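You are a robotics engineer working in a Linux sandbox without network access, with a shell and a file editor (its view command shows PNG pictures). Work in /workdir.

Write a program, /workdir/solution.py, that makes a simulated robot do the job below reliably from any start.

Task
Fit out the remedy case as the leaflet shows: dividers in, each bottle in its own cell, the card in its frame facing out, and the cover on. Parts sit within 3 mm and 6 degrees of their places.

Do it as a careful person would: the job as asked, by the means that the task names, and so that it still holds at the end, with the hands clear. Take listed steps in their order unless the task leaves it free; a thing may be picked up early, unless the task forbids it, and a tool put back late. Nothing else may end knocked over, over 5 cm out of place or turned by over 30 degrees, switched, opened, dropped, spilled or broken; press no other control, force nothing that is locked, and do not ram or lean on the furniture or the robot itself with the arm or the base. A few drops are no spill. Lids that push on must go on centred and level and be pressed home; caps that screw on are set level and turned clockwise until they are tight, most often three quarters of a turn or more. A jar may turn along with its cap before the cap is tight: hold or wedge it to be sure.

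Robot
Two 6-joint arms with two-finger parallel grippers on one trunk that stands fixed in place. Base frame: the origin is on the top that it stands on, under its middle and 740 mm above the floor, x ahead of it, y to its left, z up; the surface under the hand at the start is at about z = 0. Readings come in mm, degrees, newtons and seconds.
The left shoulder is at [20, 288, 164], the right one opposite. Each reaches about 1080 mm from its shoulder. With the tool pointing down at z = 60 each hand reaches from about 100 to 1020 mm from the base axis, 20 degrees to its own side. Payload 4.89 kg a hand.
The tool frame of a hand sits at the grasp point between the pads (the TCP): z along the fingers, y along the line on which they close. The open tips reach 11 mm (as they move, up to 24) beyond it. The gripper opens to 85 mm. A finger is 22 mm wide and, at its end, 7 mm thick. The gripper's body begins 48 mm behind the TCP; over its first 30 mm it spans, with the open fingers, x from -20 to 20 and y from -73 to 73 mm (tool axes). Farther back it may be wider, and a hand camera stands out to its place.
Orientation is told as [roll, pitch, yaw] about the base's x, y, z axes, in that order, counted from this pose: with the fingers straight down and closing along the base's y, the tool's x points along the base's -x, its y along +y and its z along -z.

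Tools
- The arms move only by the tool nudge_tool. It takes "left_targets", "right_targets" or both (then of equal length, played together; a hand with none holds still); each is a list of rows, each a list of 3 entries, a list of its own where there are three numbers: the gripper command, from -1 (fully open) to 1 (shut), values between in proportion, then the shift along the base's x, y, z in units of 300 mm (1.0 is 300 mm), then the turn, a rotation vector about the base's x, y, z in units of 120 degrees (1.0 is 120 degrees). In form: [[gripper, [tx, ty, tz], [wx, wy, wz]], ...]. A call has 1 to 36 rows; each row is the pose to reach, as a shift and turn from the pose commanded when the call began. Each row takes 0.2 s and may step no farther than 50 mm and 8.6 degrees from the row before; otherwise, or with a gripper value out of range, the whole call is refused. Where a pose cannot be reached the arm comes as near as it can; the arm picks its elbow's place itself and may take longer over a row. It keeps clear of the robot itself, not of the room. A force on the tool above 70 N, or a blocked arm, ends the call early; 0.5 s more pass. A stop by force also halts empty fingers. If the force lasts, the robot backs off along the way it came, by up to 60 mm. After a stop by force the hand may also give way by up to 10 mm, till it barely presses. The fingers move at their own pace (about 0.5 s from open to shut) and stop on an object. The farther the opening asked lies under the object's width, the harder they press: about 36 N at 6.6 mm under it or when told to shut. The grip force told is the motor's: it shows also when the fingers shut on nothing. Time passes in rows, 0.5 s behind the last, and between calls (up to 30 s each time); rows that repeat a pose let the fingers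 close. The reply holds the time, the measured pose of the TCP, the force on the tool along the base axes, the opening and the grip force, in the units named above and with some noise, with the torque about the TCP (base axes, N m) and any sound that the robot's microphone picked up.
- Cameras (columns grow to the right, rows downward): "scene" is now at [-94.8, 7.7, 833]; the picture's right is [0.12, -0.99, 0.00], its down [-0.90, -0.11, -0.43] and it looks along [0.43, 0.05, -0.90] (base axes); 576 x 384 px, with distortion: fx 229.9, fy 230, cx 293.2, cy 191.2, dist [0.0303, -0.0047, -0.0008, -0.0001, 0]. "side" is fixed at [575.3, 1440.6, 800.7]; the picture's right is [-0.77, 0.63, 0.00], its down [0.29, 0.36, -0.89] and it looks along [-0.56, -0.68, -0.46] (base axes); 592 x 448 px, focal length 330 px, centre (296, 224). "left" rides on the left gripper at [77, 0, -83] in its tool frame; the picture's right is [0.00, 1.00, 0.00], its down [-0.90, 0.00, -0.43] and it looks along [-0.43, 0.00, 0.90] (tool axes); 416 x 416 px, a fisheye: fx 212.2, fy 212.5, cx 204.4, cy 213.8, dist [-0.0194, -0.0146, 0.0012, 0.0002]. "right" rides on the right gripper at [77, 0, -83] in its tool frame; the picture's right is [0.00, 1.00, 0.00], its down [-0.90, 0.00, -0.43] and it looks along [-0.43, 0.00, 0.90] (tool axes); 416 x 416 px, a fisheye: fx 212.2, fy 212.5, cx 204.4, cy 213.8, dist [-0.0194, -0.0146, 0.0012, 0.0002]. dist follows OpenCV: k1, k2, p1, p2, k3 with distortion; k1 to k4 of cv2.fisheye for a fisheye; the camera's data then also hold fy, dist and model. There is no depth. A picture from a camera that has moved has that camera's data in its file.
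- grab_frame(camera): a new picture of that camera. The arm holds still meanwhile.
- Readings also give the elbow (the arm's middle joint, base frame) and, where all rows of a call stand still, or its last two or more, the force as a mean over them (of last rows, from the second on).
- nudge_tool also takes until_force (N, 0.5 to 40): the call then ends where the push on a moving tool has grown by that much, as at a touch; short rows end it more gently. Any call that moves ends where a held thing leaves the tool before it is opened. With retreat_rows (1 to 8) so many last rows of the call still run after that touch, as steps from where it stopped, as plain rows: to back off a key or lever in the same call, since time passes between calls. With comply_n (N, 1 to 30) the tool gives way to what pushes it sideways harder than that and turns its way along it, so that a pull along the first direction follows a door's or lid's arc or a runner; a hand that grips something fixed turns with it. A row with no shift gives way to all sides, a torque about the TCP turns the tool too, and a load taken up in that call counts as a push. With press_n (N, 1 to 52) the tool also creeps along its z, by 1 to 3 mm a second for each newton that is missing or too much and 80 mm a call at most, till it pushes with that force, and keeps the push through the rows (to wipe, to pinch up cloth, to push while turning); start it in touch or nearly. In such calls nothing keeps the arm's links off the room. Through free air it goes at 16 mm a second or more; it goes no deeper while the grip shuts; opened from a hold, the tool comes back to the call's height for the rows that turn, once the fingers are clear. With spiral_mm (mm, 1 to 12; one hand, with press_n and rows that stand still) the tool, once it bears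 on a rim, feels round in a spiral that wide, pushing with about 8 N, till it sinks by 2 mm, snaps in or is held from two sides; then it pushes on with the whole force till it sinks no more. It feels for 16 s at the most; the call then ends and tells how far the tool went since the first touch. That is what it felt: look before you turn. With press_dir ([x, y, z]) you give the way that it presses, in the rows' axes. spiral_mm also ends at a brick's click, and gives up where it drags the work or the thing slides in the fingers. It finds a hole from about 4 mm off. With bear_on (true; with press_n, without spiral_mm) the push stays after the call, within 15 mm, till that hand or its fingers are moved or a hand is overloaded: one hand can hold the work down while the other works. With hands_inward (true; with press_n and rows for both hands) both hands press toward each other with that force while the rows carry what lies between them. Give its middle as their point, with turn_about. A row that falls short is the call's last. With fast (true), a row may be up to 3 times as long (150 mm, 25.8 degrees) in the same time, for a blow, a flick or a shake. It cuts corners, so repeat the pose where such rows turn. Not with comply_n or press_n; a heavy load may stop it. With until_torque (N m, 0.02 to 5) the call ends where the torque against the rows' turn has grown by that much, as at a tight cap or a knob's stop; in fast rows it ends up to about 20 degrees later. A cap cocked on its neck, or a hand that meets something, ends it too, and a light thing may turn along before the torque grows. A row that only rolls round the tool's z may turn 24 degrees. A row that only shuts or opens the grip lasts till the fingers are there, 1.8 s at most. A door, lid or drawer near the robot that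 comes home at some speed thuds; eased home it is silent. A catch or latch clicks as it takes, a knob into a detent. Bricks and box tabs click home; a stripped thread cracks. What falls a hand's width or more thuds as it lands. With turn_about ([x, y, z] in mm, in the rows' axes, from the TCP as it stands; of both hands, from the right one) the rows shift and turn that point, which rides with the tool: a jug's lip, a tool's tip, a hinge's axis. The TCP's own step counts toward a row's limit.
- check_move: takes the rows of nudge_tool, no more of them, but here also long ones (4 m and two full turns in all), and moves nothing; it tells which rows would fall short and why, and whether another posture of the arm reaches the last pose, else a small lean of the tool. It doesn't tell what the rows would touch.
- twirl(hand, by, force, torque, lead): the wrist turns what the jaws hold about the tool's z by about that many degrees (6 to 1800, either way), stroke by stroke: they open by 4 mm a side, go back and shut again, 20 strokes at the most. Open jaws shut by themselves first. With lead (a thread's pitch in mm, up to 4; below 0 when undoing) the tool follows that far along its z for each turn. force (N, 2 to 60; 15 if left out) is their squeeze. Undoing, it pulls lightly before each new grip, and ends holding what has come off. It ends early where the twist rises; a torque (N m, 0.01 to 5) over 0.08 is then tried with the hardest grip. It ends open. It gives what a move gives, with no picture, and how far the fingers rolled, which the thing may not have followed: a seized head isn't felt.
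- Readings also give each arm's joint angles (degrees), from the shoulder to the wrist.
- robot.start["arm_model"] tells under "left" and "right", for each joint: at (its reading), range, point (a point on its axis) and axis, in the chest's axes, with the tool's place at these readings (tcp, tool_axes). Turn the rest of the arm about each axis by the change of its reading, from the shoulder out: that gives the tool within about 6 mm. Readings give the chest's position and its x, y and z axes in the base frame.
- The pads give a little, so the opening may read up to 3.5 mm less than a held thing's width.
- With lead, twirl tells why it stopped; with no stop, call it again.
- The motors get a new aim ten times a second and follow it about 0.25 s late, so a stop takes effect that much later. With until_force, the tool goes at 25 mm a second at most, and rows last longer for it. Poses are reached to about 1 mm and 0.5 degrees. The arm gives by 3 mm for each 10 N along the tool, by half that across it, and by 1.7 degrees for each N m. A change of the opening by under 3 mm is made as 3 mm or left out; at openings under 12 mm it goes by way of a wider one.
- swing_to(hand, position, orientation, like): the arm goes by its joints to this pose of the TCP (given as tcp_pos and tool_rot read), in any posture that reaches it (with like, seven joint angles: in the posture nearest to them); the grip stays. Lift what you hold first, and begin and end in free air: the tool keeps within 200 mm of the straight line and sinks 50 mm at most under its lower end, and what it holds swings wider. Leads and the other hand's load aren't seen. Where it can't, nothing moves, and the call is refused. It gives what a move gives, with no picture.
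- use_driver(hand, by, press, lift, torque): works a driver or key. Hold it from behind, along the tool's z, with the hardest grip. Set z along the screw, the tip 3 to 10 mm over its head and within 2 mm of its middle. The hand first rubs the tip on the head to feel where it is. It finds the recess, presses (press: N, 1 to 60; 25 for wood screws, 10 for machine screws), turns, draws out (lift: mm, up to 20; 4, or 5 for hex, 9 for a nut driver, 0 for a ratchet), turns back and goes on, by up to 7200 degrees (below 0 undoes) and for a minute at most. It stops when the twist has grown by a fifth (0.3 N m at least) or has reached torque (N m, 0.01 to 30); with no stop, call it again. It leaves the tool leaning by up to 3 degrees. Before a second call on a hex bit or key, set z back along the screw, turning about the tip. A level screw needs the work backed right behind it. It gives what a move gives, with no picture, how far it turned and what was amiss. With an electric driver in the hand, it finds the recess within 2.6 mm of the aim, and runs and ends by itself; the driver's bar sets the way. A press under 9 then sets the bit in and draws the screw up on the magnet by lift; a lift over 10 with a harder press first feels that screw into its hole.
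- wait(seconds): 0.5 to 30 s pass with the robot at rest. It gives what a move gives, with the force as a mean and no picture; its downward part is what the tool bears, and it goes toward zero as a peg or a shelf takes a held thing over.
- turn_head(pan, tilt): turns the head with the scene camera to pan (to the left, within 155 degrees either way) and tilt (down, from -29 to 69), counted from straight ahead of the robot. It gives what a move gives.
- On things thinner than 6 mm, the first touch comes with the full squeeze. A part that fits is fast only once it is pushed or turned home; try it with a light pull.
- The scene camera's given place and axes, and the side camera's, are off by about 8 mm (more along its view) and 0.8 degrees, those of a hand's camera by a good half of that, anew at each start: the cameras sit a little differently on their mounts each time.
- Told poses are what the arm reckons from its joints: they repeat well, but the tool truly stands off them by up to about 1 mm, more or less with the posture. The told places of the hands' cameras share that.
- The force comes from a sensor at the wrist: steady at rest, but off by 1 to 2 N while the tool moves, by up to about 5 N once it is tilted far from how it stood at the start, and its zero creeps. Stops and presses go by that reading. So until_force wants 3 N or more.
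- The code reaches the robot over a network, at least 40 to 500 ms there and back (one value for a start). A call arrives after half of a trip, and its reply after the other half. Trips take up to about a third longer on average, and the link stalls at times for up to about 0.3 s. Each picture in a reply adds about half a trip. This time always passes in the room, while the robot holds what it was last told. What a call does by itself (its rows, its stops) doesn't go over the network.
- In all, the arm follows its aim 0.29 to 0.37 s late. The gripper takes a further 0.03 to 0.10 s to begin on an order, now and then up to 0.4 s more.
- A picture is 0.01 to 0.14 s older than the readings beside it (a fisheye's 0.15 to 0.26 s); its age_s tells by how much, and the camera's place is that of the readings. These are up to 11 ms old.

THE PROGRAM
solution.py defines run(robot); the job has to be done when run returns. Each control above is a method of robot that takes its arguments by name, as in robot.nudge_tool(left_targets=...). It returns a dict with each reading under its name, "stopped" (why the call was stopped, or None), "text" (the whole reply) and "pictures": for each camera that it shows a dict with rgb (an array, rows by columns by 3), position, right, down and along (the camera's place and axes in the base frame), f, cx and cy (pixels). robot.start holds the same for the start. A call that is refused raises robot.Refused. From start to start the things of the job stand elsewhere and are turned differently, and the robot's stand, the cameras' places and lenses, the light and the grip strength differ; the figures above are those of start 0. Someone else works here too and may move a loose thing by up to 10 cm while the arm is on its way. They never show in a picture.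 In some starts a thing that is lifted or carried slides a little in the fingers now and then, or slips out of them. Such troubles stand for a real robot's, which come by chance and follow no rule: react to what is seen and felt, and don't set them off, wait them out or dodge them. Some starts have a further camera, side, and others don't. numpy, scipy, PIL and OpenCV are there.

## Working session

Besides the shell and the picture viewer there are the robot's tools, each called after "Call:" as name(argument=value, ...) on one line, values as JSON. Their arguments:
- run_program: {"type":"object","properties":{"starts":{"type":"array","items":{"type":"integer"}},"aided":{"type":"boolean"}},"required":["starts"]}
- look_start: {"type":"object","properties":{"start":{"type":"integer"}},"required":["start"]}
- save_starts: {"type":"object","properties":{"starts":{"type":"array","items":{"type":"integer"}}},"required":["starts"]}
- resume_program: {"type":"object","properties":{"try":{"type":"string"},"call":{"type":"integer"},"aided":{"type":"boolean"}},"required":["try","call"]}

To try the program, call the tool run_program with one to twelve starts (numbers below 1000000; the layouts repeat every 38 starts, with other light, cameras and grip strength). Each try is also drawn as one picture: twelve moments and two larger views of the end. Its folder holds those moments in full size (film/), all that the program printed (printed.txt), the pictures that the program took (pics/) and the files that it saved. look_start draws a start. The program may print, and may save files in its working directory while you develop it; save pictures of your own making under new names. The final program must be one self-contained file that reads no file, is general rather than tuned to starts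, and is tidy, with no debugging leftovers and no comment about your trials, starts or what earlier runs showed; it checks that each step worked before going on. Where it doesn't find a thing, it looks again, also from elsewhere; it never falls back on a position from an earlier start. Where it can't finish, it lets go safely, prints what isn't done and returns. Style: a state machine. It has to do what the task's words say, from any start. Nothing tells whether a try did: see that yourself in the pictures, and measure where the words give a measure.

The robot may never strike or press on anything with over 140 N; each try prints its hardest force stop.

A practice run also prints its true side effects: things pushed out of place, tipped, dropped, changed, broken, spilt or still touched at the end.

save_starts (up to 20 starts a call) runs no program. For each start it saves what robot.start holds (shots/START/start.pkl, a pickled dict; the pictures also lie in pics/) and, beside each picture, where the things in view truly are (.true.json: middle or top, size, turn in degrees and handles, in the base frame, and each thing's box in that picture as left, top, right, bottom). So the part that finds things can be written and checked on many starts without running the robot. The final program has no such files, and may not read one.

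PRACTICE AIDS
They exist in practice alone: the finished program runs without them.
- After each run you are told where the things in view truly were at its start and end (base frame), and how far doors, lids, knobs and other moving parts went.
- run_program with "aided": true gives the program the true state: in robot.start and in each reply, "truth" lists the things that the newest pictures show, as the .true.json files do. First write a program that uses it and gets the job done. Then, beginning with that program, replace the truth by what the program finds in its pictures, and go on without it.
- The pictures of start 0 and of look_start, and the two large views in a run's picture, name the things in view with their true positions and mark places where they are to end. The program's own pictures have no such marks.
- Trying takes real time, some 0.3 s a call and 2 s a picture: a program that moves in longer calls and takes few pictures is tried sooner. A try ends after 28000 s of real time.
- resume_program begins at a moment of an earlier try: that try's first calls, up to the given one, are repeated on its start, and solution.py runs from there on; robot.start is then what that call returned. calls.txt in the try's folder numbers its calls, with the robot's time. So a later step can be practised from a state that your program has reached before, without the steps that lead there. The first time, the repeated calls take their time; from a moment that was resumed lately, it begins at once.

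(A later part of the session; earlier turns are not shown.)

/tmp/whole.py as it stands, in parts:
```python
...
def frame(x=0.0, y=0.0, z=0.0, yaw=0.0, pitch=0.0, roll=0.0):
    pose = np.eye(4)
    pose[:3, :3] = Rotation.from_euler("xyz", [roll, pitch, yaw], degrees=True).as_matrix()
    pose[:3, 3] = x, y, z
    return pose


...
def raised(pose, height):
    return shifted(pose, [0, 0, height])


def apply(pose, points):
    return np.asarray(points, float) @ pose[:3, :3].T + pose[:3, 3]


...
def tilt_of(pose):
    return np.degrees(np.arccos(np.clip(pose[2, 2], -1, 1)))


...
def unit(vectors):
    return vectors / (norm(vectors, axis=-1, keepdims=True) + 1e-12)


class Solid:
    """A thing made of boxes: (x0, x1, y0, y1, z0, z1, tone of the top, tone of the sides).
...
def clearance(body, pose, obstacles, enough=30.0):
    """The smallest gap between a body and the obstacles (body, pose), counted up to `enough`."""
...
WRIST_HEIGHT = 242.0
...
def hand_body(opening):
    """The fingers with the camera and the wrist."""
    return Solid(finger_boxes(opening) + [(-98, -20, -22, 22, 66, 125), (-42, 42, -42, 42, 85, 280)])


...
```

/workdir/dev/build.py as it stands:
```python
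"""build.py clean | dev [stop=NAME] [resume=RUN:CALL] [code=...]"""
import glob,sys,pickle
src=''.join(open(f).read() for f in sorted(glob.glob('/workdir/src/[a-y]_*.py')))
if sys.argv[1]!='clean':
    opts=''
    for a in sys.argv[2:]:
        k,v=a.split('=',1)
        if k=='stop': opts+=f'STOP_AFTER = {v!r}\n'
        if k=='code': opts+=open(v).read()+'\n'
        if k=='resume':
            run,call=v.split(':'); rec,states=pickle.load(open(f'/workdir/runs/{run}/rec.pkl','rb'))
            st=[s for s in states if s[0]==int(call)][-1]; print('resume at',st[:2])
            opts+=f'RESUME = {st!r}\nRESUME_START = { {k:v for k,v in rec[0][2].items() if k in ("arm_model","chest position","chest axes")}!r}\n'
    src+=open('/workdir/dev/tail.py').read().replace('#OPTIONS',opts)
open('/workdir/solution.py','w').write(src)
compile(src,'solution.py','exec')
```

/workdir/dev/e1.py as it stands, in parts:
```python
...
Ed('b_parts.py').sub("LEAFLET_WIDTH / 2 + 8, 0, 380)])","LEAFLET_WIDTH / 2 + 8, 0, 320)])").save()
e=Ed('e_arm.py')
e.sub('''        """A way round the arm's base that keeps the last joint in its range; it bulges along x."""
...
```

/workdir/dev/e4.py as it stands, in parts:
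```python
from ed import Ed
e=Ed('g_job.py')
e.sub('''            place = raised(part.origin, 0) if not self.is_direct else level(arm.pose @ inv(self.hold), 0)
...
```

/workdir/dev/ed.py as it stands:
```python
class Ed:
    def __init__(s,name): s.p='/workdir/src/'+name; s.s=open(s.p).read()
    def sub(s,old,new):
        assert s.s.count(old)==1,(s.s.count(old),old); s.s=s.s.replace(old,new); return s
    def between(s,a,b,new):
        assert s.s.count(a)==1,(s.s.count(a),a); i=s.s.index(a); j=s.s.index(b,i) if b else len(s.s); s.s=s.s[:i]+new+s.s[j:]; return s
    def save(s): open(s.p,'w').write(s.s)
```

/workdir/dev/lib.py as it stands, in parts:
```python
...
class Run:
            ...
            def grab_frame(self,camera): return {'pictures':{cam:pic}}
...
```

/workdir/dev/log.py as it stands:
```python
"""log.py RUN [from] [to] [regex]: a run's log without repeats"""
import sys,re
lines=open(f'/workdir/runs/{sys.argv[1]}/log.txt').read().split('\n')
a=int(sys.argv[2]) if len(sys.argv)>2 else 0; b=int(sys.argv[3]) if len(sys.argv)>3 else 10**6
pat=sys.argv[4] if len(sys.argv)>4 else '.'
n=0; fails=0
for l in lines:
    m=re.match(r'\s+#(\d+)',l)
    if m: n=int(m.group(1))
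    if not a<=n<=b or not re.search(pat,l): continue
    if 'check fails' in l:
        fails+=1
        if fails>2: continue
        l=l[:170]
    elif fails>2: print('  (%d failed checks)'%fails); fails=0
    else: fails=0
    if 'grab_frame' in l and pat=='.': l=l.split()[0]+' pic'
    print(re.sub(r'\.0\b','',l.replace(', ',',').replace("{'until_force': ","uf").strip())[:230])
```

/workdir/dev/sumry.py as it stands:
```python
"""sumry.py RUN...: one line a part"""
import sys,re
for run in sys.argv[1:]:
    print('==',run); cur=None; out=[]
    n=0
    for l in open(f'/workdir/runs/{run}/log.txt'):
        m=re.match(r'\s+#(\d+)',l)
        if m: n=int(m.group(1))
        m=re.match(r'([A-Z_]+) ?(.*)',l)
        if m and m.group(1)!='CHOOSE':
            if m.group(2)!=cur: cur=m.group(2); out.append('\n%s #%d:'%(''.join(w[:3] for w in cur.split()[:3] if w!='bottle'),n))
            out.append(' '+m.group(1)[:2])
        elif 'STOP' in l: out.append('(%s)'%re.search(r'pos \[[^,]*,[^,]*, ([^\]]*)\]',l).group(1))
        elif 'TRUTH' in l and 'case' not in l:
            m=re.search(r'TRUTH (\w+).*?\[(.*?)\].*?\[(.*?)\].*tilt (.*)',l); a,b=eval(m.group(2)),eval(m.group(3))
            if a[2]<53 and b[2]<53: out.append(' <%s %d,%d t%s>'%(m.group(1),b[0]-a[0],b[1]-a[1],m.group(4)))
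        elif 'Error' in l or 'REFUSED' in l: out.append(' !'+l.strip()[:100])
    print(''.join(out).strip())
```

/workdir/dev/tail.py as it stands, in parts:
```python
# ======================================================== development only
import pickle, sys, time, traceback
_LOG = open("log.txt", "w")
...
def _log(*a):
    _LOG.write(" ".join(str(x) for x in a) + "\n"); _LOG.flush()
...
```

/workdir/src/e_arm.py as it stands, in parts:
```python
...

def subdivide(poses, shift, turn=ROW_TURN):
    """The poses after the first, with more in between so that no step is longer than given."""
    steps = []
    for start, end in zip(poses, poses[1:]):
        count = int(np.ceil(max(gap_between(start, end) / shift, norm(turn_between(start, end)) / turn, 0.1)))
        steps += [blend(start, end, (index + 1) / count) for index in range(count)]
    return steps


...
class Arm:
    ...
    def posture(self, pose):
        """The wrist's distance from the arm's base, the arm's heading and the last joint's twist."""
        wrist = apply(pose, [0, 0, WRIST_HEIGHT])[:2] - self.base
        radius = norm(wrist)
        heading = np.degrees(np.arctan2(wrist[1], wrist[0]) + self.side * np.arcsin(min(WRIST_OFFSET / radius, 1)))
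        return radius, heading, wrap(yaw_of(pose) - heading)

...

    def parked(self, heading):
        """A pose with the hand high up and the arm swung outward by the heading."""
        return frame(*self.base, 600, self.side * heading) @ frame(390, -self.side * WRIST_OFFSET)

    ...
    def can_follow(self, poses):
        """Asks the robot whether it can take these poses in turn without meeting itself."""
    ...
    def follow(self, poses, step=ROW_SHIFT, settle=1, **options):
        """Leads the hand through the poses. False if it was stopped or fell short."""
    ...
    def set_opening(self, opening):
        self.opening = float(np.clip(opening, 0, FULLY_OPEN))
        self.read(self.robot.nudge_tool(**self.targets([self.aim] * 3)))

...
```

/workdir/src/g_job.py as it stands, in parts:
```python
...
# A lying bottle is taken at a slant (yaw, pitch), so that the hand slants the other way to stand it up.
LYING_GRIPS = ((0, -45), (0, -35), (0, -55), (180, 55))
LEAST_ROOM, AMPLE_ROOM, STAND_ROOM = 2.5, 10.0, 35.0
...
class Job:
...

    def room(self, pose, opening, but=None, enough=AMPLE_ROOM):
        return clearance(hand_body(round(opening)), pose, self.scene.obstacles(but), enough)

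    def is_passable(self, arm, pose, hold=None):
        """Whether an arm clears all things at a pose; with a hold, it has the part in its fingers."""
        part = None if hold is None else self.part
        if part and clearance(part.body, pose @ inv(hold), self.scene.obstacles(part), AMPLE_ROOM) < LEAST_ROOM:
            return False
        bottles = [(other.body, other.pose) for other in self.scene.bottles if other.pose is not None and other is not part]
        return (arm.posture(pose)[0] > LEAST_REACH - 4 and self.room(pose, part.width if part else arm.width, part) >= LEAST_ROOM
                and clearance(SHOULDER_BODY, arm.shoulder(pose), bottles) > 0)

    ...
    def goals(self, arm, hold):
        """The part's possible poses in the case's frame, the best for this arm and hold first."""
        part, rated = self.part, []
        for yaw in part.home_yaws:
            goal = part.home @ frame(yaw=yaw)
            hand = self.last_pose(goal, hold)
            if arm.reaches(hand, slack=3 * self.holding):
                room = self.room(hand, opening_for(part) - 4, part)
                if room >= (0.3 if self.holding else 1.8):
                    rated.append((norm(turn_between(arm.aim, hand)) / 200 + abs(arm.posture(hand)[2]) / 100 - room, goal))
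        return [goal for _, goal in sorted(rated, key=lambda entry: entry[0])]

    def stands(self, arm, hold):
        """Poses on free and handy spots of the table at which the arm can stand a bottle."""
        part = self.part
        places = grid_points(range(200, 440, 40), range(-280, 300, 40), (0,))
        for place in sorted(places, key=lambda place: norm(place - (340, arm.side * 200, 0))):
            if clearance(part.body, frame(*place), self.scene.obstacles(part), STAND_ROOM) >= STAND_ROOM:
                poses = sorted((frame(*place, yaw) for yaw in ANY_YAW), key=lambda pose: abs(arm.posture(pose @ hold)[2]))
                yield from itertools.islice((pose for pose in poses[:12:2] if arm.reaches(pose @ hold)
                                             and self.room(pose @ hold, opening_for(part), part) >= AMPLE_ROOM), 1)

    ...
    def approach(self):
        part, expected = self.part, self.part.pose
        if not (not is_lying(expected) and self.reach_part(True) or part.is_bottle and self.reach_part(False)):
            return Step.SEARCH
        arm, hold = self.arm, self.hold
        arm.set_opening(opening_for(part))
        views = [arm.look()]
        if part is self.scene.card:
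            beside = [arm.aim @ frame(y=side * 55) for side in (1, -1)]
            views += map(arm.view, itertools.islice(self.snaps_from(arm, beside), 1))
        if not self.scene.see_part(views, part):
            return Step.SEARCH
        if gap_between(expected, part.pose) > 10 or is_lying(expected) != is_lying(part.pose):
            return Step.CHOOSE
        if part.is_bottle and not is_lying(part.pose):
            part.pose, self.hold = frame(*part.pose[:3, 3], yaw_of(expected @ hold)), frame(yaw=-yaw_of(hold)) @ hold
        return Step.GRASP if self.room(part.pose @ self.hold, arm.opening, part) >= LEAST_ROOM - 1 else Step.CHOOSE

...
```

View /workdir/v/arm.png

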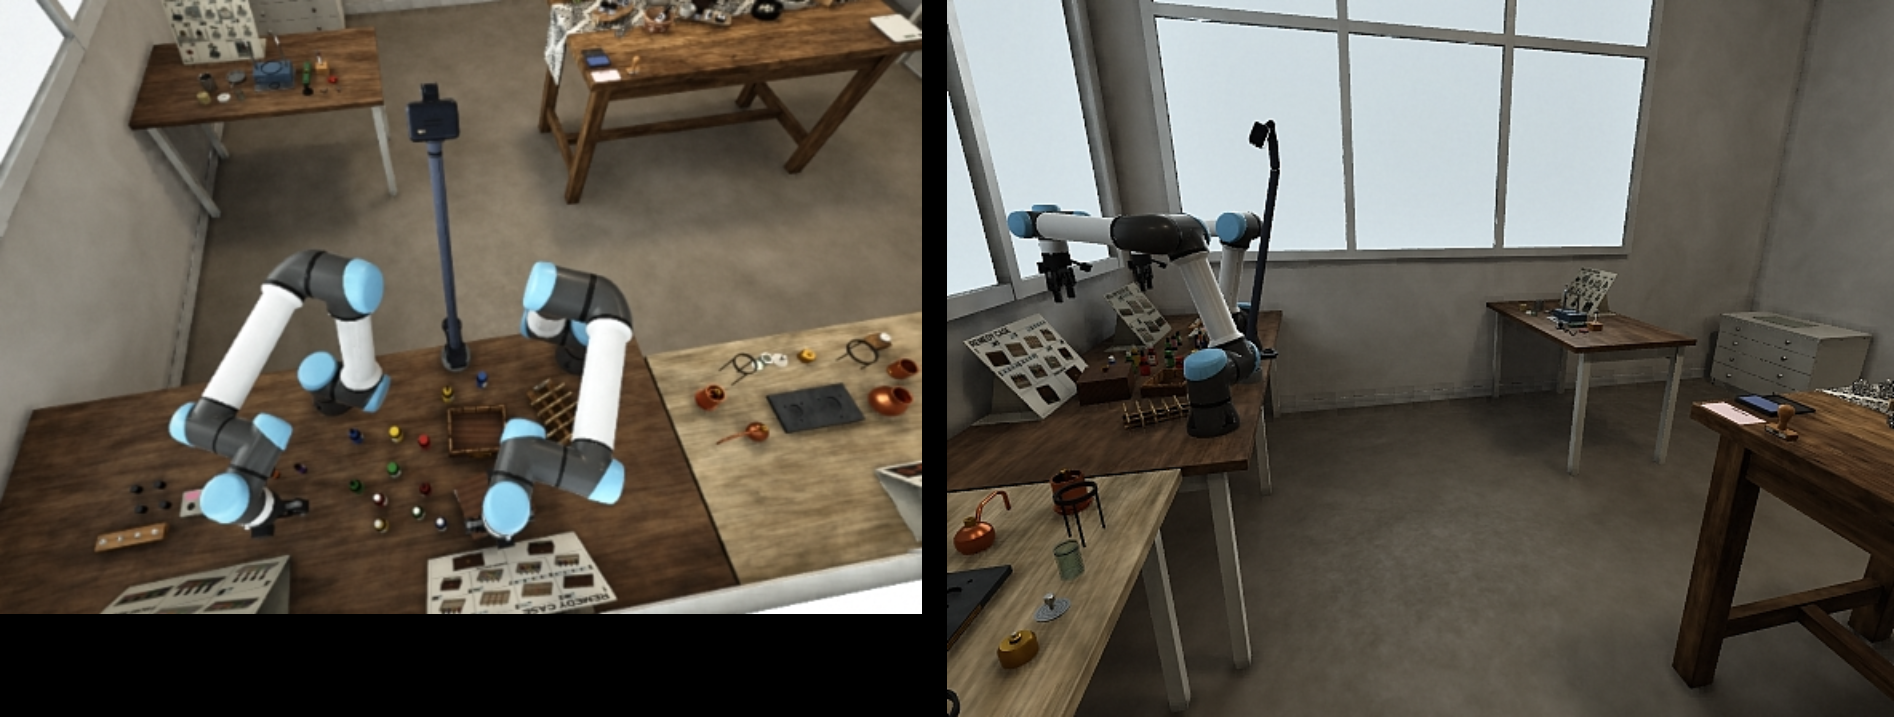

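```bash
cd /workdir/dev; cat > e5.py <<'E'
from ed import Ed
e=Ed('e_arm.py')
e.sub('''

def subdivide(''','''# The links between the hand and the forearm; they dip when the hand slants. y points to the forearm.
WRIST_BODY = Solid([(-165, 42, -42, 42, -42, 42), (-142, -58, -42, 195, -42, 42)])


def subdivide(''')
e.sub('''    def parked(self, heading):''','''    def wrist(self, pose):
        across = apply(frame(yaw=self.posture(pose)[1]), [0, 1, 0])
        outward = unit(np.cross(across, pose[:3, 2]))
        wrist = frame(*apply(pose, [0, 0, WRIST_HEIGHT]))
        wrist[:3, :3] = np.c_[outward, self.side * across, self.side * np.cross(outward, across)]
        return wrist

    def parked(self, heading):''')
e.save()
e=Ed('g_job.py')
e.between("    def room(self","    def is_passable",'''    def room(self, arm, pose, opening, but=None):
        """How far a hand at a pose, with its wrist, is from all things but one."""
        obstacles = self.scene.obstacles(but)
        room = clearance(WRIST_BODY, arm.wrist(pose), obstacles, AMPLE_ROOM) if tilt_of(pose) > 25 else AMPLE_ROOM
        return min(room, clearance(hand_body(round(opening)), pose, obstacles, AMPLE_ROOM))

''')
e.s=e.s.replace("self.room(pose,","self.room(arm, pose,").replace("self.room(hand,","self.room(arm, hand,").replace("self.room(pose @","self.room(arm, pose @").replace("self.room(part.pose @","self.room(arm, part.pose @")
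e.sub("((0, -45), (0, -35), (0, -55), (180, 55))","((0, -45), (0, -55), (180, 55), (0, -35))")
e.save()
E
python3 e5.py; grep -n "self.room(" ../src/g_job.py; sed -i 's/^import pickle, sys, time, traceback/import pickle, sys, time, traceback, warnings\nwarnings.filterwarnings("ignore", "Gimbal")/' tail.py
cat > drop.py <<'E'
# test hook: lets some parts fall, to practise the recovery
_DROP = {"long divider 1": 70, "short divider 2": 100, "red dropper bottle": 80, "yellow spray bottle": 80, "card": 60}
_lift = Job.lift
def _dropping_lift(self, extra=0):
    h = _DROP.pop(self.part.name, None)
    if h is None: return _lift(self, extra)
    arm = self.arm
    arm.follow([raised(arm.aim, h)], 15)
    if self.part.is_bottle:
        pose = arm.aim @ frame(pitch=25 if arm.posture(arm.aim)[0] > 500 else -25)
        if arm.can_follow([pose]): arm.follow([pose])
    arm.set_opening(self.part.width + 6); arm.follow([raised(arm.aim, 60)]); arm.set_opening(0)
    _log("     DROPPED", self.part.name, [(t["centre"], t["tilt"]) for t in arm.robot.grab_frame(camera=arm.name)["truth"] if t["tilt"] > 2])
Job.lift = _dropping_lift
E
cd ..; sed -e 's/_DROP = .*/_DROP = {"red dropper bottle": 80, "green dropper bottle": 70, "yellow spray bottle": 80, "green pill bottle": 80, "card": 70}/' dev/drop.py > dev/drop2.py;  python3 dev/build.py dev code=dev/drop2.py
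```

```text
89:        return (arm.posture(pose)[0] > LEAST_REACH - 4 and self.room(arm, pose, part.width if part else arm.width, part) >= LEAST_ROOM
230:                room = self.room(arm, hand, opening_for(part) - 4, part)
243:                                             and self.room(arm, pose @ hold, opening_for(part), part) >= AMPLE_ROOM), 1)
269:                room = self.room(arm, hand, opening_for(part), part)
308:        return Step.GRASP if self.room(arm, part.pose @ self.hold, arm.opening, part) >= LEAST_ROOM - 1 else Step.CHOOSE
```

Call:
run_program(starts=[2,31,34,21,33,1,5,14], aided=true)

```text
start 2: the program ran to its end; ended at 1348 s after 682 calls; force stops 0; side effects: none; picture: runs/023_start2/film.png
truly, at the start (base frame, mm): walnut remedy case middle [310.0, 159.0, 24.0], turned -87.0 degrees; long divider middle [317.0, 377.0, 22.0], turned -75.0 degrees; long divider middle [352.0, 386.0, 22.0], turned -75.0 degrees; short divider middle [213.0, 349.0, 22.0], turned -75.0 degrees; short divider middle [248.0, 359.0, 22.0], turned -75.0 degrees; short divider middle [282.0, 368.0, 22.0], turned -75.0 degrees; yarrow dropper bottle middle [121.0, -242.0, 52.0], turned -17.0 degrees; arnica dropper bottle middle [332.0, 4.0, 52.0], turned -177.0 degrees; valerian dropper bottle middle [407.0, -227.0, 52.0], turned -176.0 degrees; nettle dropper bottle middle [477.0, -197.0, 52.0], turned -34.0 degrees; sage spray bottle middle [366.0, -67.0, 47.0], turned -168.0 degrees; chamomile spray bottle middle [295.0, -123.0, 47.0], turned 154.0 degrees; hawthorn spray bottle middle [226.0, -22.0, 47.0], turned -7.0 degrees; juniper spray bottle middle [223.0, -133.0, 47.0], turned 120.0 degrees; skullcap pill bottle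 middle [139.0, -137.0, 35.0], turned -17.0 degrees; fennel pill bottle middle [165.0, 203.0, 35.0], turned -173.0 degrees
truly, at the end (base frame, mm): walnut remedy case middle [316.0, 156.0, 24.0], turned -87.0 degrees; long divider middle [298.0, 155.0, 24.0], turned 93.0 degrees; long divider middle [342.0, 157.0, 24.0], turned -87.0 degrees; short divider middle [318.0, 200.0, 24.0], turned 3.0 degrees; short divider middle [322.0, 112.0, 24.0], turned 3.0 degrees; short divider middle [320.0, 156.0, 24.0], turned 3.0 degrees; yarrow dropper bottle middle [361.0, 224.0, 60.0], turned 1.0 degrees; arnica dropper bottle middle [363.0, 180.0, 60.0], turned -159.0 degrees; valerian dropper bottle middle [364.0, 136.0, 60.0], turned -128.0 degrees; nettle dropper bottle middle [368.0, 92.0, 60.0], turned 23.0 degrees; sage spray bottle middle [317.0, 221.0, 55.0], turned 167.0 degrees; chamomile spray bottle middle [319.0, 177.0, 55.0], turned 177.0 degrees; hawthorn spray bottle middle [321.0, 134.0, 55.0], turned -4.0 degrees; juniper spray bottle middle [323.0, 90.0, 55.0], turned 138.0 degrees; skullcap pill bottle middle [272.0, 220.0, 43.0], turned -65.0 degrees; fennel pill bottle middle [128.0, 141.0, 18.0], turned 140.0 degrees
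Not done: green pill bottle, yellow pill bottle, red pill bottle, card, cover
calls 682 real 1936 cpu 169 tries 1111131131311190000

start 31: the program ran to its end; ended at 1232 s after 689 calls; force stops 0; side effects: none; picture: runs/023_start31/film.png
truly, at the start (base frame, mm): walnut remedy case middle [207.0, 78.0, 24.0], turned 85.0 degrees; long divider middle [296.0, 364.0, 22.0], turned -68.0 degrees; long divider middle [330.0, 377.0, 22.0], turned -68.0 degrees; short divider middle [196.0, 324.0, 22.0], turned -68.0 degrees; short divider middle [229.0, 338.0, 22.0], turned -68.0 degrees; short divider middle [263.0, 351.0, 22.0], turned -68.0 degrees; yarrow dropper bottle middle [326.0, -167.0, 52.0], turned -82.0 degrees; arnica dropper bottle middle [-17.0, 105.0, 52.0], turned -97.0 degrees; valerian dropper bottle middle [185.0, -262.0, 52.0], turned -161.0 degrees; nettle dropper bottle middle [381.0, -241.0, 52.0], turned -89.0 degrees; sage spray bottle middle [272.0, -69.0, 47.0], turned 64.0 degrees; chamomile spray bottle middle [58.0, -136.0, 47.0], turned 32.0 degrees; hawthorn spray bottle middle [5.0, -208.0, 47.0], turned -5.0 degrees; juniper spray bottle middle [316.0, -294.0, 47.0], turned 70.0 degrees; skullcap pill bottle middle [131.0, -86.0, 35.0], turned 111.0 degrees; fennel pill bottle middle [166.0, -168.0, 35.0], turned -44.0 degrees
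truly, at the end (base frame, mm): walnut remedy case middle [212.0, 77.0, 24.0], turned 85.0 degrees; long divider middle [230.0, 75.0, 24.0], turned -95.0 degrees; long divider middle [186.0, 79.0, 24.0], turned 85.0 degrees; short divider middle [204.0, 33.0, 24.0], turned -5.0 degrees; short divider middle [212.0, 121.0, 24.0], turned -5.0 degrees; short divider middle [208.0, 77.0, 24.0], turned -5.0 degrees; yarrow dropper bottle middle [158.0, 14.0, 60.0], turned -49.0 degrees; arnica dropper bottle middle [162.0, 60.0, 60.0], turned -88.0 degrees; valerian dropper bottle middle [166.0, 104.0, 60.0], turned -152.0 degrees; nettle dropper bottle middle [169.0, 147.0, 60.0], turned -33.0 degrees; sage spray bottle middle [201.0, 11.0, 55.0], turned 13.0 degrees; chamomile spray bottle middle [206.0, 55.0, 55.0], turned 103.0 degrees; hawthorn spray bottle middle [209.0, 98.0, 55.0], turned -25.0 degrees; juniper spray bottle middle [214.0, 142.0, 55.0], turned 110.0 degrees; skullcap pill bottle middle [244.0, 6.0, 43.0], turned 46.0 degrees; fennel pill bottle middle [250.0, 51.0, 43.0], turned 43.0 degrees
The case is fitted out.
calls 689 real 1864 cpu 123 tries 1111131131311131132

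start 34: the program ran to its end; ended at 1463 s after 697 calls; force stops 0; side effects: none; picture: runs/023_start34/film.png
truly, at the start (base frame, mm): walnut remedy case middle [270.0, 29.0, 24.0], turned 84.0 degrees; long divider middle [291.0, 318.0, 22.0], turned -68.0 degrees; long divider middle [325.0, 331.0, 22.0], turned -68.0 degrees; short divider middle [191.0, 277.0, 22.0], turned -68.0 degrees; short divider middle [225.0, 290.0, 22.0], turned -68.0 degrees; short divider middle [258.0, 304.0, 22.0], turned -68.0 degrees; yarrow dropper bottle middle [413.0, -155.0, 52.0], turned 21.0 degrees; arnica dropper bottle middle [137.0, -48.0, 52.0], turned 163.0 degrees; valerian dropper bottle middle [221.0, -352.0, 52.0], turned -147.0 degrees; nettle dropper bottle middle [371.0, -356.0, 52.0], turned -90.0 degrees; sage spray bottle middle [473.0, -182.0, 47.0], turned 126.0 degrees; chamomile spray bottle middle [487.0, -289.0, 47.0], turned 77.0 degrees; hawthorn spray bottle middle [421.0, -288.0, 47.0], turned 179.0 degrees; juniper spray bottle middle [512.0, -121.0, 47.0], turned 86.0 degrees; skullcap pill bottle middle [105.0, 72.0, 35.0], turned 146.0 degrees; fennel pill bottle middle [343.0, -243.0, 35.0], turned 109.0 degrees
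truly, at the end (base frame, mm): walnut remedy case middle [275.0, 24.0, 24.0], turned 84.0 degrees; long divider middle [294.0, 22.0, 24.0], turned -96.0 degrees; long divider middle [250.0, 26.0, 24.0], turned -96.0 degrees; short divider middle [268.0, -20.0, 24.0], turned -6.0 degrees; short divider middle [276.0, 68.0, 24.0], turned -6.0 degrees; short divider middle [272.0, 24.0, 24.0], turned -6.0 degrees; yarrow dropper bottle middle [221.0, -37.0, 60.0], turned 34.0 degrees; arnica dropper bottle middle [226.0, 7.0, 60.0], turned -172.0 degrees; valerian dropper bottle middle [230.0, 51.0, 60.0], turned -137.0 degrees; nettle dropper bottle middle [235.0, 94.0, 60.0], turned -18.0 degrees; sage spray bottle middle [264.0, -41.0, 55.0], turned 103.0 degrees; chamomile spray bottle middle [268.0, 2.0, 55.0], turned 112.0 degrees; hawthorn spray bottle middle [273.0, 45.0, 55.0], turned -146.0 degrees; juniper spray bottle middle [279.0, 90.0, 55.0], turned 110.0 degrees; skullcap pill bottle middle [308.0, -45.0, 43.0], turned 65.0 degrees; fennel pill bottle middle [313.0, -3.0, 43.0], turned -146.0 degrees
The case is fitted out.
calls 697 real 2119 cpu 120 tries 1111131131311141131

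start 21: the program ran to its end; ended at 1082 s after 682 calls; force stops 0; side effects: none; picture: runs/023_start21/film.png
truly, at the start (base frame, mm): walnut remedy case middle [291.0, 25.0, 24.0], turned -93.0 degrees; long divider middle [329.0, 288.0, 22.0], turned -107.0 degrees; long divider middle [363.0, 278.0, 22.0], turned -107.0 degrees; short divider middle [225.0, 319.0, 22.0], turned -107.0 degrees; short divider middle [260.0, 309.0, 22.0], turned -107.0 degrees; short divider middle [294.0, 298.0, 22.0], turned -107.0 degrees; yarrow dropper bottle middle [186.0, -118.0, 52.0], turned -173.0 degrees; arnica dropper bottle middle [370.0, -246.0, 52.0], turned -169.0 degrees; valerian dropper bottle middle [493.0, -250.0, 52.0], turned 171.0 degrees; nettle dropper bottle middle [280.0, -134.0, 52.0], turned -78.0 degrees; sage spray bottle middle [357.0, -359.0, 47.0], turned 156.0 degrees; chamomile spray bottle middle [453.0, 223.0, 47.0], turned 29.0 degrees; hawthorn spray bottle middle [125.0, -127.0, 47.0], turned 25.0 degrees; juniper spray bottle middle [249.0, -232.0, 47.0], turned 80.0 degrees; skullcap pill bottle middle [436.0, -148.0, 35.0], turned 154.0 degrees; fennel pill bottle middle [250.0, 185.0, 35.0], turned -57.0 degrees
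truly, at the end (base frame, mm): walnut remedy case middle [285.0, 24.0, 24.0], turned -92.0 degrees; long divider middle [267.0, 25.0, 24.0], turned 88.0 degrees; long divider middle [311.0, 23.0, 24.0], turned -92.0 degrees; short divider middle [291.0, 68.0, 24.0], turned 177.0 degrees; short divider middle [287.0, -20.0, 24.0], turned 178.0 degrees; short divider middle [289.0, 24.0, 24.0], turned 178.0 degrees; yarrow dropper bottle middle [335.0, 88.0, 60.0], turned 177.0 degrees; arnica dropper bottle middle [333.0, 44.0, 60.0], turned -112.0 degrees; valerian dropper bottle middle [332.0, 0.0, 60.0], turned -131.0 degrees; nettle dropper bottle middle [329.0, -44.0, 60.0], turned -44.0 degrees; sage spray bottle middle [291.0, 90.0, 55.0], turned 168.0 degrees; chamomile spray bottle middle [289.0, 46.0, 55.0], turned 28.0 degrees; hawthorn spray bottle middle [286.0, 2.0, 55.0], turned 23.0 degrees; juniper spray bottle middle [285.0, -42.0, 55.0], turned 107.0 degrees; skullcap pill bottle middle [247.0, 92.0, 43.0], turned 136.0 degrees; fennel pill bottle middle [192.0, 138.0, 18.0], turned -49.0 degrees
Not done: green pill bottle, yellow pill bottle, red pill bottle, card, cover
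calls 682 real 1635 cpu 126 tries 1111131131311190000

start 33: the program ran to its end; ended at 1357 s after 720 calls; force stops 0; side effects: none; picture: runs/023_start33/film.png
truly, at the start (base frame, mm): walnut remedy case middle [294.0, 2.0, 24.0], turned -92.0 degrees; long divider middle [257.0, 259.0, 22.0], turned -72.0 degrees; long divider middle [291.0, 270.0, 22.0], turned -72.0 degrees; short divider middle [154.0, 225.0, 22.0], turned -72.0 degrees; short divider middle [188.0, 237.0, 22.0], turned -72.0 degrees; short divider middle [223.0, 248.0, 22.0], turned -72.0 degrees; yarrow dropper bottle middle [151.0, 26.0, 52.0], turned -151.0 degrees; arnica dropper bottle middle [362.0, -351.0, 52.0], turned 11.0 degrees; valerian dropper bottle middle [364.0, -238.0, 52.0], turned -12.0 degrees; nettle dropper bottle middle [132.0, -158.0, 52.0], turned -63.0 degrees; sage spray bottle middle [525.0, -276.0, 47.0], turned -18.0 degrees; chamomile spray bottle middle [475.0, -178.0, 47.0], turned -5.0 degrees; hawthorn spray bottle middle [140.0, -220.0, 47.0], turned 180.0 degrees; juniper spray bottle middle [128.0, -94.0, 47.0], turned 67.0 degrees; skullcap pill bottle middle [217.0, -139.0, 35.0], turned -42.0 degrees; fennel pill bottle middle [242.0, -251.0, 35.0], turned 87.0 degrees
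truly, at the end (base frame, mm): walnut remedy case middle [299.0, -2.0, 24.0], turned -92.0 degrees; long divider middle [281.0, -2.0, 24.0], turned -92.0 degrees; long divider middle [325.0, -3.0, 24.0], turned -92.0 degrees; short divider middle [305.0, 41.0, 24.0], turned -2.0 degrees; short divider middle [301.0, -46.0, 24.0], turned -2.0 degrees; short divider middle [302.0, -3.0, 24.0], turned -2.0 degrees; yarrow dropper bottle middle [348.0, 61.0, 60.0], turned -169.0 degrees; arnica dropper bottle middle [348.0, 19.0, 60.0], turned 83.0 degrees; valerian dropper bottle middle [345.0, -27.0, 60.0], turned 31.0 degrees; nettle dropper bottle middle [343.0, -70.0, 60.0], turned -42.0 degrees; sage spray bottle middle [305.0, 64.0, 55.0], turned -20.0 degrees; chamomile spray bottle middle [303.0, 19.0, 55.0], turned 36.0 degrees; hawthorn spray bottle middle [302.0, -25.0, 55.0], turned -78.0 degrees; juniper spray bottle middle [299.0, -68.0, 55.0], turned 50.0 degrees; skullcap pill bottle middle [260.0, 65.0, 43.0], turned -75.0 degrees; fennel pill bottle middle [259.0, 21.0, 43.0], turned -166.0 degrees
The case is fitted out.
calls 720 real 1964 cpu 126 tries 1111131131311141133

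start 1: the program ran to its end; ended at 626 s after 364 calls; force stops 0; side effects: none; picture: runs/023_start1/film.png
truly, at the start (base frame, mm): walnut remedy case middle [262.0, 201.0, 24.0], turned -90.0 degrees; long divider middle [375.0, 415.0, 22.0], turned -104.0 degrees; long divider middle [410.0, 406.0, 22.0], turned -104.0 degrees; short divider middle [270.0, 441.0, 22.0], turned -104.0 degrees; short divider middle [305.0, 432.0, 22.0], turned -104.0 degrees; short divider middle [340.0, 424.0, 22.0], turned -104.0 degrees; yarrow dropper bottle middle [241.0, 51.0, 52.0], turned 78.0 degrees; arnica dropper bottle middle [80.0, 145.0, 52.0], turned 28.0 degrees; valerian dropper bottle middle [368.0, -35.0, 52.0], turned -110.0 degrees; nettle dropper bottle middle [303.0, -154.0, 52.0], turned 2.0 degrees; sage spray bottle middle [128.0, 23.0, 47.0], turned -147.0 degrees; chamomile spray bottle middle [86.0, -119.0, 47.0], turned -13.0 degrees; hawthorn spray bottle middle [96.0, -40.0, 47.0], turned 51.0 degrees; juniper spray bottle middle [247.0, -45.0, 47.0], turned 115.0 degrees; skullcap pill bottle middle [140.0, 263.0, 35.0], turned -158.0 degrees; fennel pill bottle middle [24.0, 227.0, 35.0], turned 62.0 degrees
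truly, at the end (base frame, mm): walnut remedy case middle [255.0, 204.0, 24.0], turned -91.0 degrees; long divider middle [237.0, 204.0, 24.0], turned 89.0 degrees; long divider middle [281.0, 204.0, 24.0], turned -91.0 degrees; short divider middle [273.0, 441.0, 22.0], turned -105.0 degrees; short divider middle [259.0, 160.0, 24.0], turned 179.0 degrees; short divider middle [259.0, 204.0, 24.0], turned 179.0 degrees; yarrow dropper bottle middle [241.0, 51.0, 52.0], turned 78.0 degrees; arnica dropper bottle middle [80.0, 145.0, 52.0], turned 28.0 degrees; valerian dropper bottle middle [368.0, -35.0, 52.0], turned -110.0 degrees; nettle dropper bottle middle [303.0, -154.0, 52.0], turned 2.0 degrees; sage spray bottle middle [128.0, 23.0, 47.0], turned -147.0 degrees; chamomile spray bottle middle [86.0, -119.0, 47.0], turned -13.0 degrees; hawthorn spray bottle middle [96.0, -40.0, 47.0], turned 51.0 degrees; juniper spray bottle middle [247.0, -45.0, 47.0], turned 115.0 degrees; skullcap pill bottle middle [140.0, 263.0, 35.0], turned -158.0 degrees; fennel pill bottle middle [24.0, 227.0, 35.0], turned 62.0 degrees
Not done: short divider 3, red dropper bottle, yellow dropper bottle, blue dropper bottle, green dropper bottle, green spray bottle, yellow spray bottle, red spray bottle, blue spray bottle, blue pill bottle, green pill bottle, yellow pill bottle, red pill bottle, card, cover
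calls 364 real 1244 cpu 69 tries 1111900000000000000

start 5: the program ran to its end; ended at 1564 s after 778 calls; force stops 0; side effects: none; picture: runs/023_start5/film.png
truly, at the start (base frame, mm): walnut remedy case middle [230.0, 67.0, 24.0], turned 76.0 degrees; long divider middle [475.0, 261.0, 22.0], turned -110.0 degrees; long divider middle [509.0, 249.0, 22.0], turned -110.0 degrees; short divider middle [374.0, 298.0, 22.0], turned -110.0 degrees; short divider middle [408.0, 286.0, 22.0], turned -110.0 degrees; short divider middle [442.0, 273.0, 22.0], turned -110.0 degrees; yarrow dropper bottle middle [486.0, -151.0, 52.0], turned 78.0 degrees; arnica dropper bottle middle [119.0, -88.0, 52.0], turned -101.0 degrees; valerian dropper bottle middle [245.0, -221.0, 52.0], turned -56.0 degrees; nettle dropper bottle middle [239.0, -110.0, 52.0], turned 104.0 degrees; sage spray bottle middle [378.0, -276.0, 47.0], turned -10.0 degrees; chamomile spray bottle middle [429.0, -140.0, 47.0], turned -79.0 degrees; hawthorn spray bottle middle [279.0, -302.0, 47.0], turned -89.0 degrees; juniper spray bottle middle [315.0, -80.0, 47.0], turned -4.0 degrees; skullcap pill bottle middle [380.0, -39.0, 35.0], turned -12.0 degrees; fennel pill bottle middle [318.0, -194.0, 35.0], turned 145.0 degrees
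truly, at the end (base frame, mm): walnut remedy case middle [226.0, 69.0, 24.0], turned 77.0 degrees; long divider middle [244.0, 65.0, 24.0], turned 77.0 degrees; long divider middle [201.0, 75.0, 24.0], turned -103.0 degrees; short divider middle [212.0, 27.0, 24.0], turned 167.0 degrees; short divider middle [233.0, 113.0, 24.0], turned 167.0 degrees; short divider middle [222.0, 70.0, 24.0], turned 167.0 degrees; yarrow dropper bottle middle [164.0, 16.0, 60.0], turned 127.0 degrees; arnica dropper bottle middle [174.0, 58.0, 60.0], turned -100.0 degrees; valerian dropper bottle middle [184.0, 101.0, 60.0], turned -9.0 degrees; nettle dropper bottle middle [195.0, 145.0, 60.0], turned 119.0 degrees; sage spray bottle middle [207.0, 7.0, 55.0], turned -24.0 degrees; chamomile spray bottle middle [217.0, 48.0, 55.0], turned -67.0 degrees; hawthorn spray bottle middle [227.0, 91.0, 55.0], turned -58.0 degrees; juniper spray bottle middle [237.0, 135.0, 55.0], turned -3.0 degrees; skullcap pill bottle middle [249.0, -4.0, 43.0], turned -56.0 degrees; fennel pill bottle middle [261.0, 38.0, 43.0], turned -18.0 degrees
The case is fitted out.
calls 778 real 2268 cpu 150 tries 1111131131311141135

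start 14: the program ran to its end; ended at 1318 s after 728 calls; force stops 0; side effects: none; picture: runs/023_start14/film.png
truly, at the start (base frame, mm): walnut remedy case middle [221.0, 179.0, 24.0], turned -16.0 degrees; long divider middle [325.0, 422.0, 22.0], turned -68.0 degrees; long divider middle [358.0, 436.0, 22.0], turned -68.0 degrees; short divider middle [225.0, 381.0, 22.0], turned -68.0 degrees; short divider middle [258.0, 395.0, 22.0], turned -68.0 degrees; short divider middle [291.0, 409.0, 22.0], turned -68.0 degrees; yarrow dropper bottle middle [408.0, -93.0, 52.0], turned -75.0 degrees; arnica dropper bottle middle [417.0, -2.0, 52.0], turned -108.0 degrees; valerian dropper bottle middle [253.0, -1.0, 52.0], turned 169.0 degrees; nettle dropper bottle middle [362.0, -155.0, 52.0], turned 101.0 degrees; sage spray bottle middle [593.0, -131.0, 47.0], turned 7.0 degrees; chamomile spray bottle middle [408.0, -232.0, 47.0], turned 21.0 degrees; hawthorn spray bottle middle [56.0, -120.0, 47.0], turned 79.0 degrees; juniper spray bottle middle [547.0, 1.0, 47.0], turned -2.0 degrees; skullcap pill bottle middle [463.0, -117.0, 35.0], turned -87.0 degrees; fennel pill bottle middle [527.0, -115.0, 35.0], turned 78.0 degrees
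truly, at the end (base frame, mm): walnut remedy case middle [220.0, 183.0, 24.0], turned -16.0 degrees; long divider middle [215.0, 165.0, 24.0], turned 164.0 degrees; long divider middle [227.0, 208.0, 24.0], turned 164.0 degrees; short divider middle [178.0, 199.0, 24.0], turned -106.0 degrees; short divider middle [263.0, 174.0, 24.0], turned 74.0 degrees; short divider middle [221.0, 186.0, 24.0], turned 74.0 degrees; yarrow dropper bottle middle [169.0, 246.0, 60.0], turned -1.0 degrees; arnica dropper bottle middle [212.0, 235.0, 60.0], turned -139.0 degrees; valerian dropper bottle middle [254.0, 223.0, 60.0], turned 138.0 degrees; nettle dropper bottle middle [296.0, 211.0, 60.0], turned 96.0 degrees; sage spray bottle middle [157.0, 204.0, 55.0], turned 51.0 degrees; chamomile spray bottle middle [199.0, 192.0, 55.0], turned 41.0 degrees; hawthorn spray bottle middle [241.0, 180.0, 55.0], turned 49.0 degrees; juniper spray bottle middle [284.0, 168.0, 55.0], turned -2.0 degrees; skullcap pill bottle middle [144.0, 161.0, 43.0], turned -43.0 degrees; fennel pill bottle middle [187.0, 150.0, 43.0], turned 97.0 degrees
The case is fitted out.
calls 728 real 2018 cpu 122 tries 1111131131311141131
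```

```bash
cd /workdir; python3 dev/sumry.py $(ls runs | grep ^023) | grep -Ev '^[a-z0-9]+ #[0-9]+: AP GR CA IN(\([0-9.]+\))+ RE CH$|#0: SU$' | cut -c1-250; grep -h DROPPED runs/023*/log.txt | cut -c1-120 | sort | head -50;  python3 dev/log.py 023_start1 150 200 | cut -c1-200
```

```text
== 023_start1
shodiv3 #148: AP GR CA IN(84.8) CA IN(84.9) CA IN(84.8) CA IN(84.7)(63.5)(63.7)(63.6) CA IN(83.5) CA IN(83.6) CA IN(83.6) CA IN(83.5) SE(41.5) SE FI
== 023_start14
reddro #196: AP GR CA RE SE AP GR CA IN(92.4) RE CH
gredro #296: AP GR CA RE SE AP GR CA IN(92.8) RE CH
yelspr #379: AP GR CA RE SE AP GR CA IN(95.2) RE CH
grepil #496: AP GR CA RE SE AP GR SE(78.5) AP GR CA IN(86.6) RE CH
car #612: IN AP GR CA RE SE AP GR CA IN(90.8) RE CH
 #726: FI
== 023_start2
reddro #173: AP GR CA RE SE AP GR CA IN(94.3) RE CH
gredro #271: AP GR CA RE SE AP GR CA IN(92.9) RE CH
yelspr #350: AP GR CA RE SE AP GR CA IN(95.5) RE CH
grepil #466: AP GR CA RE SE AP SE AP SE AP SE AP SE AP SE AP SE FI
== 023_start21
reddro #178: AP GR CA RE SE AP GR CA IN(92.9) RE CH
gredro #275: AP GR CA RE SE AP GR CA IN(92.5) RE CH
yelspr #354: AP GR CA RE SE AP GR CA IN(95.0) RE CH
grepil #467: AP GR CA RE SE AP SE AP SE AP SE AP SE AP SE AP SE FI
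== 023_start31
reddro #173: AP GR CA RE SE AP GR CA IN(93.0) RE CH
gredro #278: AP GR CA RE SE AP GR CA IN(93.4) RE CH
yelspr #359: AP GR CA RE SE AP GR CA IN(95.3) RE CH
grepil #465: AP GR CA RE SE AP GR CA IN(86.5) RE CH
car #559: IN AP GR CA RE SE AP GR CA IN(89.1)(84.9)(85.0)(84.9) RE CH
cov #657: AP AP GR CA IN(154.5)(146.3) RE CH
 #687: FI
== 023_start33
reddro #173: AP GR CA RE SE AP GR CA IN(92.8) RE CH
gredro #267: AP GR CA RE SE AP GR CA IN(93.2) RE CH
yelspr #338: AP GR CA RE SE AP GR CA IN(95.1) RE CH
grepil #451: AP GR CA RE SE AP GR SE(82.7) AP GR CA IN(87.1) RE CH
car #561: IN AP GR CA RE SE AP GR CA IN(89.2) RE CH
cov #652: AP GR CA(181.0) RE SE AP GR CA IN(154.5)(146.5) RE CH
 #718: FI
== 023_start34
reddro #173: AP GR CA RE SE AP GR CA IN(92.5) RE CH
gredro #271: AP GR CA RE SE AP GR CA IN(92.5) RE CH
yelspr #352: AP GR CA RE SE AP GR CA IN(95.6) RE CH
grepil #465: AP GR CA RE SE AP GR SE(80.8) AP GR CA IN(86.4) RE CH
car #577: IN AP GR CA RE SE AP GR CA IN(89.9) RE CH
 #695: FI
== 023_start5
reddro #173: AP GR CA RE SE AP GR CA IN(92.9) RE CH
gredro #267: AP GR CA RE SE AP GR CA IN(93.5) RE CH
yelspr #346: AP GR CA RE SE AP GR CA IN(95.1) RE CH
grepil #459: AP GR CA RE SE AP GR SE(81.2) AP GR CA IN(86.8) RE CH
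car #579: IN AP GR CA RE SE AP GR CA IN(88.8) RE CH
cov #671: AP GR CA(166.6) RE SE AP GR CA(214.8) RE SE AP GR CA IN(154.6)(146.6) RE CH
 #776: FI
     DROPPED card []
     DROPPED card []
     DROPPED card []
     DROPPED card []
     DROPPED card []
     DROPPED green dropper bottle []
     DROPPED green dropper bottle []
     DROPPED green dropper bottle []
     DROPPED green dropper bottle []
     DROPPED green dropper bottle []
     DROPPED green dropper bottle []
     DROPPED green dropper bottle []
     DROPPED green pill bottle [([128.0, 141.0, 18.0], 90)]
     DROPPED green pill bottle [([192.0, 138.0, 18.0], 90)]
     DROPPED green pill bottle [([312.0, -232.0, 18.0], 90)]
     DROPPED green pill bottle [([391.0, -182.0, 18.0], 90)]
     DROPPED green pill bottle [([415.0, -226.0, 18.0], 90)]
     DROPPED green pill bottle [([455.0, -135.0, 18.0], 90)]
     DROPPED green pill bottle []
     DROPPED red dropper bottle []
     DROPPED red dropper bottle []
     DROPPED red dropper bottle []
     DROPPED red dropper bottle []
     DROPPED red dropper bottle []
     DROPPED red dropper bottle []
     DROPPED red dropper bottle []
     DROPPED yellow spray bottle []
     DROPPED yellow spray bottle []
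     DROPPED yellow spray bottle []
     DROPPED yellow spray bottle []
     DROPPED yellow spray bottle []
     DROPPED yellow spray bottle []
     DROPPED yellow spray bottle []
#152 332s l rows 16  pos [450,285.4,599.8] rot [0.2,0,0] F [0,0.2,-1] T [-0.05,-0.02,0.02] w 16.8
#154 340s r rows 31  pos [272.1,437.6,159.4] rot [0.1,-9.8,75.3] F [0.1,0.6,-1.2] T [-0.08,0.02,-0.01] w 85.2
#155 342s r rows 3  pos [272.3,437.5,159.4] rot [0.1,-9.8,75.3] F [-0.2,0.7,-1.1] T [-0.07,-0.01,-0.02] w 20.8
#156 pic
fit see_rack q 0.97 n 138 at [343.1,422.7,0,0,0,-104.3] moved [-0.3,0.3,0,0,0,0.5]
fit see_part q 1.00 n 98 at [273.4,440.7,6,0,0,-104.3] moved [-0.2,0.1,0,0,0,-0]
GRASP short divider 3
#157 344s r rows 5  pos [272.6,438.4,71.6] rot [0.1,-9.8,75.8] F [-0.7,0.6,-0.6] T [-0.07,-0.09,-0.01] w 20.8
#158 346s r rows 7 uf6} pos [272.5,438.3,42.9] rot [0.1,-9.8,75.8] F [-0.7,0.3,-0.4] T [-0.05,-0.08,-0.02] w 20.8
#159 348s r rows 3  pos [272.5,438.3,43] rot [0.1,-9.8,75.8] F [-0.7,0.3,-0.4] T [-0.04,-0.09,-0.03] w 4
#160 pic
held short divider [-0.9,0.1,-21.2] tilt 0
fit see_hold q 0.78 n 124 at [272.6,440.5,6,-0.1,-0.2,-104.2] moved [0.6,-0.4,0,-0,0,0]
CARRY short divider 3
#161 351s r rows 10  pos [272.2,438,166.9] rot [0.1,-9.8,75.8] F [-0.4,-0.1,-1.2] T [0.02,-0.06,-0.01] w 4
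#162 check fails: left hand would fall short: row 4,5,6,7,8,9,10,11,12,13,14 (row 4: the arm would meet the other arm; short by 31 mm and 4 degrees; anoth
#163 check fails: left hand would fall short: row 4,5,6,7,8,9,10,11,12,13,14 (row 4: the arm would meet the other arm; short by 59 mm and 9 degrees; anoth
  (8 failed checks)
#171 359s r rows 14  pos [274,244.1,167.1] rot [0.1,-9.9,-0.9] F [-0.4,0,-0.5] T [-0.01,-0.02,0.01] w 4
#172 pic
held short divider [-1.7,-0.1,-21.1] tilt 0
fit see_case q 0.90 n 949 at [261.4,201.6,0,0,0,-90.5] moved [-0.7,0,0,0,0,0.5]
INSERT short divider 3
#174 361s r rows 3  pos [259.6,289.6,98.7] rot [0,-10.2,-0.5] F [0.1,-0.1,-0.3] T [0.01,0.04,-0.01] w 4
#175 365s r rows 19 uf14} pos [259.7,289.5,84.8] rot [0,-10.2,-0.5] F [-0.2,0.1,0.7] T [-0.02,0.02,0.03] w 4 STOP stopped in row 16 (right hand): the force on the tool changed by as much as was asked;
#176 367s r rows 6  pos [259.1,245.1,90] rot [-0.2,-9.8,-0.4] F [0.3,0.1,-0.7] T [-0.03,0.07,0] w 4
#177 pic
held short divider [-1.7,-0,-21] tilt 1
fit see_hold q 0.76 n 129 at [261.7,245.1,53.2,0.2,-0.4,179.7] moved [-0.5,0.2,0,0,0,0.1]
fit see_case q 0.77 n 825 at [261.3,201.5,0,0,0,-90.5] moved [0.1,-0.1,0,0,0,-0]
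#178 369s r rows 2  pos [258.9,245,89.8] rot [0,-12.1,-1] F [0.1,0.1,-0.7] T [-0.02,0.05,0.02] w 4
#179 377s r rows 36 uf8} pos [257.8,245.1,76.2] rot [-0.3,-12.9,-0.5] F [0.3,0,0] T [-0.01,0.09,0.01] w 4
#180 379s r rows 22 uf8} pos [257.6,245.6,76] rot [-0.4,-12.9,-0.5] F [0.9,-2.1,0.4] T [-0.07,0.04,0.02] w 4
CARRY short divider 3
#181 382s r rows 8  pos [257.8,246.2,166.6] rot [-0.3,-12.9,-0.5] F [0.2,-0.3,-0.8] T [0.03,0.03,0] w 4
#182 check fails: left hand would fall short: row 2,3,4,5,6,7,8,9,10,11,12,13,14 (row 2: the arm would meet the other arm; short by 17 mm and 2 degrees;
#183 check fails: left hand would fall short: row 2,3,4,5,6,7,8,9,10,11,12,13,14 (row 2: the arm would meet the other arm; short by 19 mm and 3 degrees;
  (8 failed checks)
#191 386s r rows 4  pos [273.1,245.2,166.6] rot [0.6,-10.3,-0.7] F [0.1,-0.4,-0.5] T [0.03,0.04,0.01] w 4
#192 pic
held short divider [-0.8,0.6,-20.8] tilt 1
fit see_case q 0.91 n 947 at [261.2,200.9,0,0,0,-90.6] moved [0.6,-0,0,0,0,-0.1]
INSERT short divider 3
#194 389s r rows 3  pos [259.1,288.2,98.9] rot [-0.3,-9.9,-0.9] F [-0.5,0.1,-0.4] T [-0.01,-0.03,0.01] w 4
#195 393s r rows 19 uf14} pos [259.3,288.3,84.9] rot [-0.3,-10.2,-1] F [0,-0.1,0.8] T [0,0.03,0] w 4 STOP stopped in row 16 (right hand): the force on the tool changed by as much as was asked; the com
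#196 395s r rows 6  pos [258.9,245.5,89.6] rot [-0.3,-10.2,-0.5] F [-0.4,0.5,-0.6] T [-0.09,-0.04,0] w 4
#197 pic
held short divider [-1.6,-0.4,-20.6] tilt 0
fit see_hold q 0.78 n 129 at [261.9,245.5,52.7,0,0,179.5] moved [-0.1,-0,-0,0,0,-0]
fit see_case q 0.75 n 813 at [261.5,201,0,0,0,-90.6] moved [-0.1,0.2,0,0,0,0]
#198 397s r rows 2  pos [258.6,244.8,89.4] rot [-0.1,-12.4,-0.5] F [0.6,-0.3,-0.4] T [0.04,0.13,0.01] w 4
#199 405s r rows 36 uf8} pos [258.4,245.2,76.5] rot [-0.4,-12.7,-0.5] F [0.1,0.4,0] T [-0.05,0.04,-0.01] w 4
#200 407s r rows 22 uf8} pos [258.3,245.8,76.8] rot [-0.4,-12.7,-0.5] F [-0.5,-0.7,-0.2] T [0,-0.04,0.03] w 4
CARRY short divider 3
```

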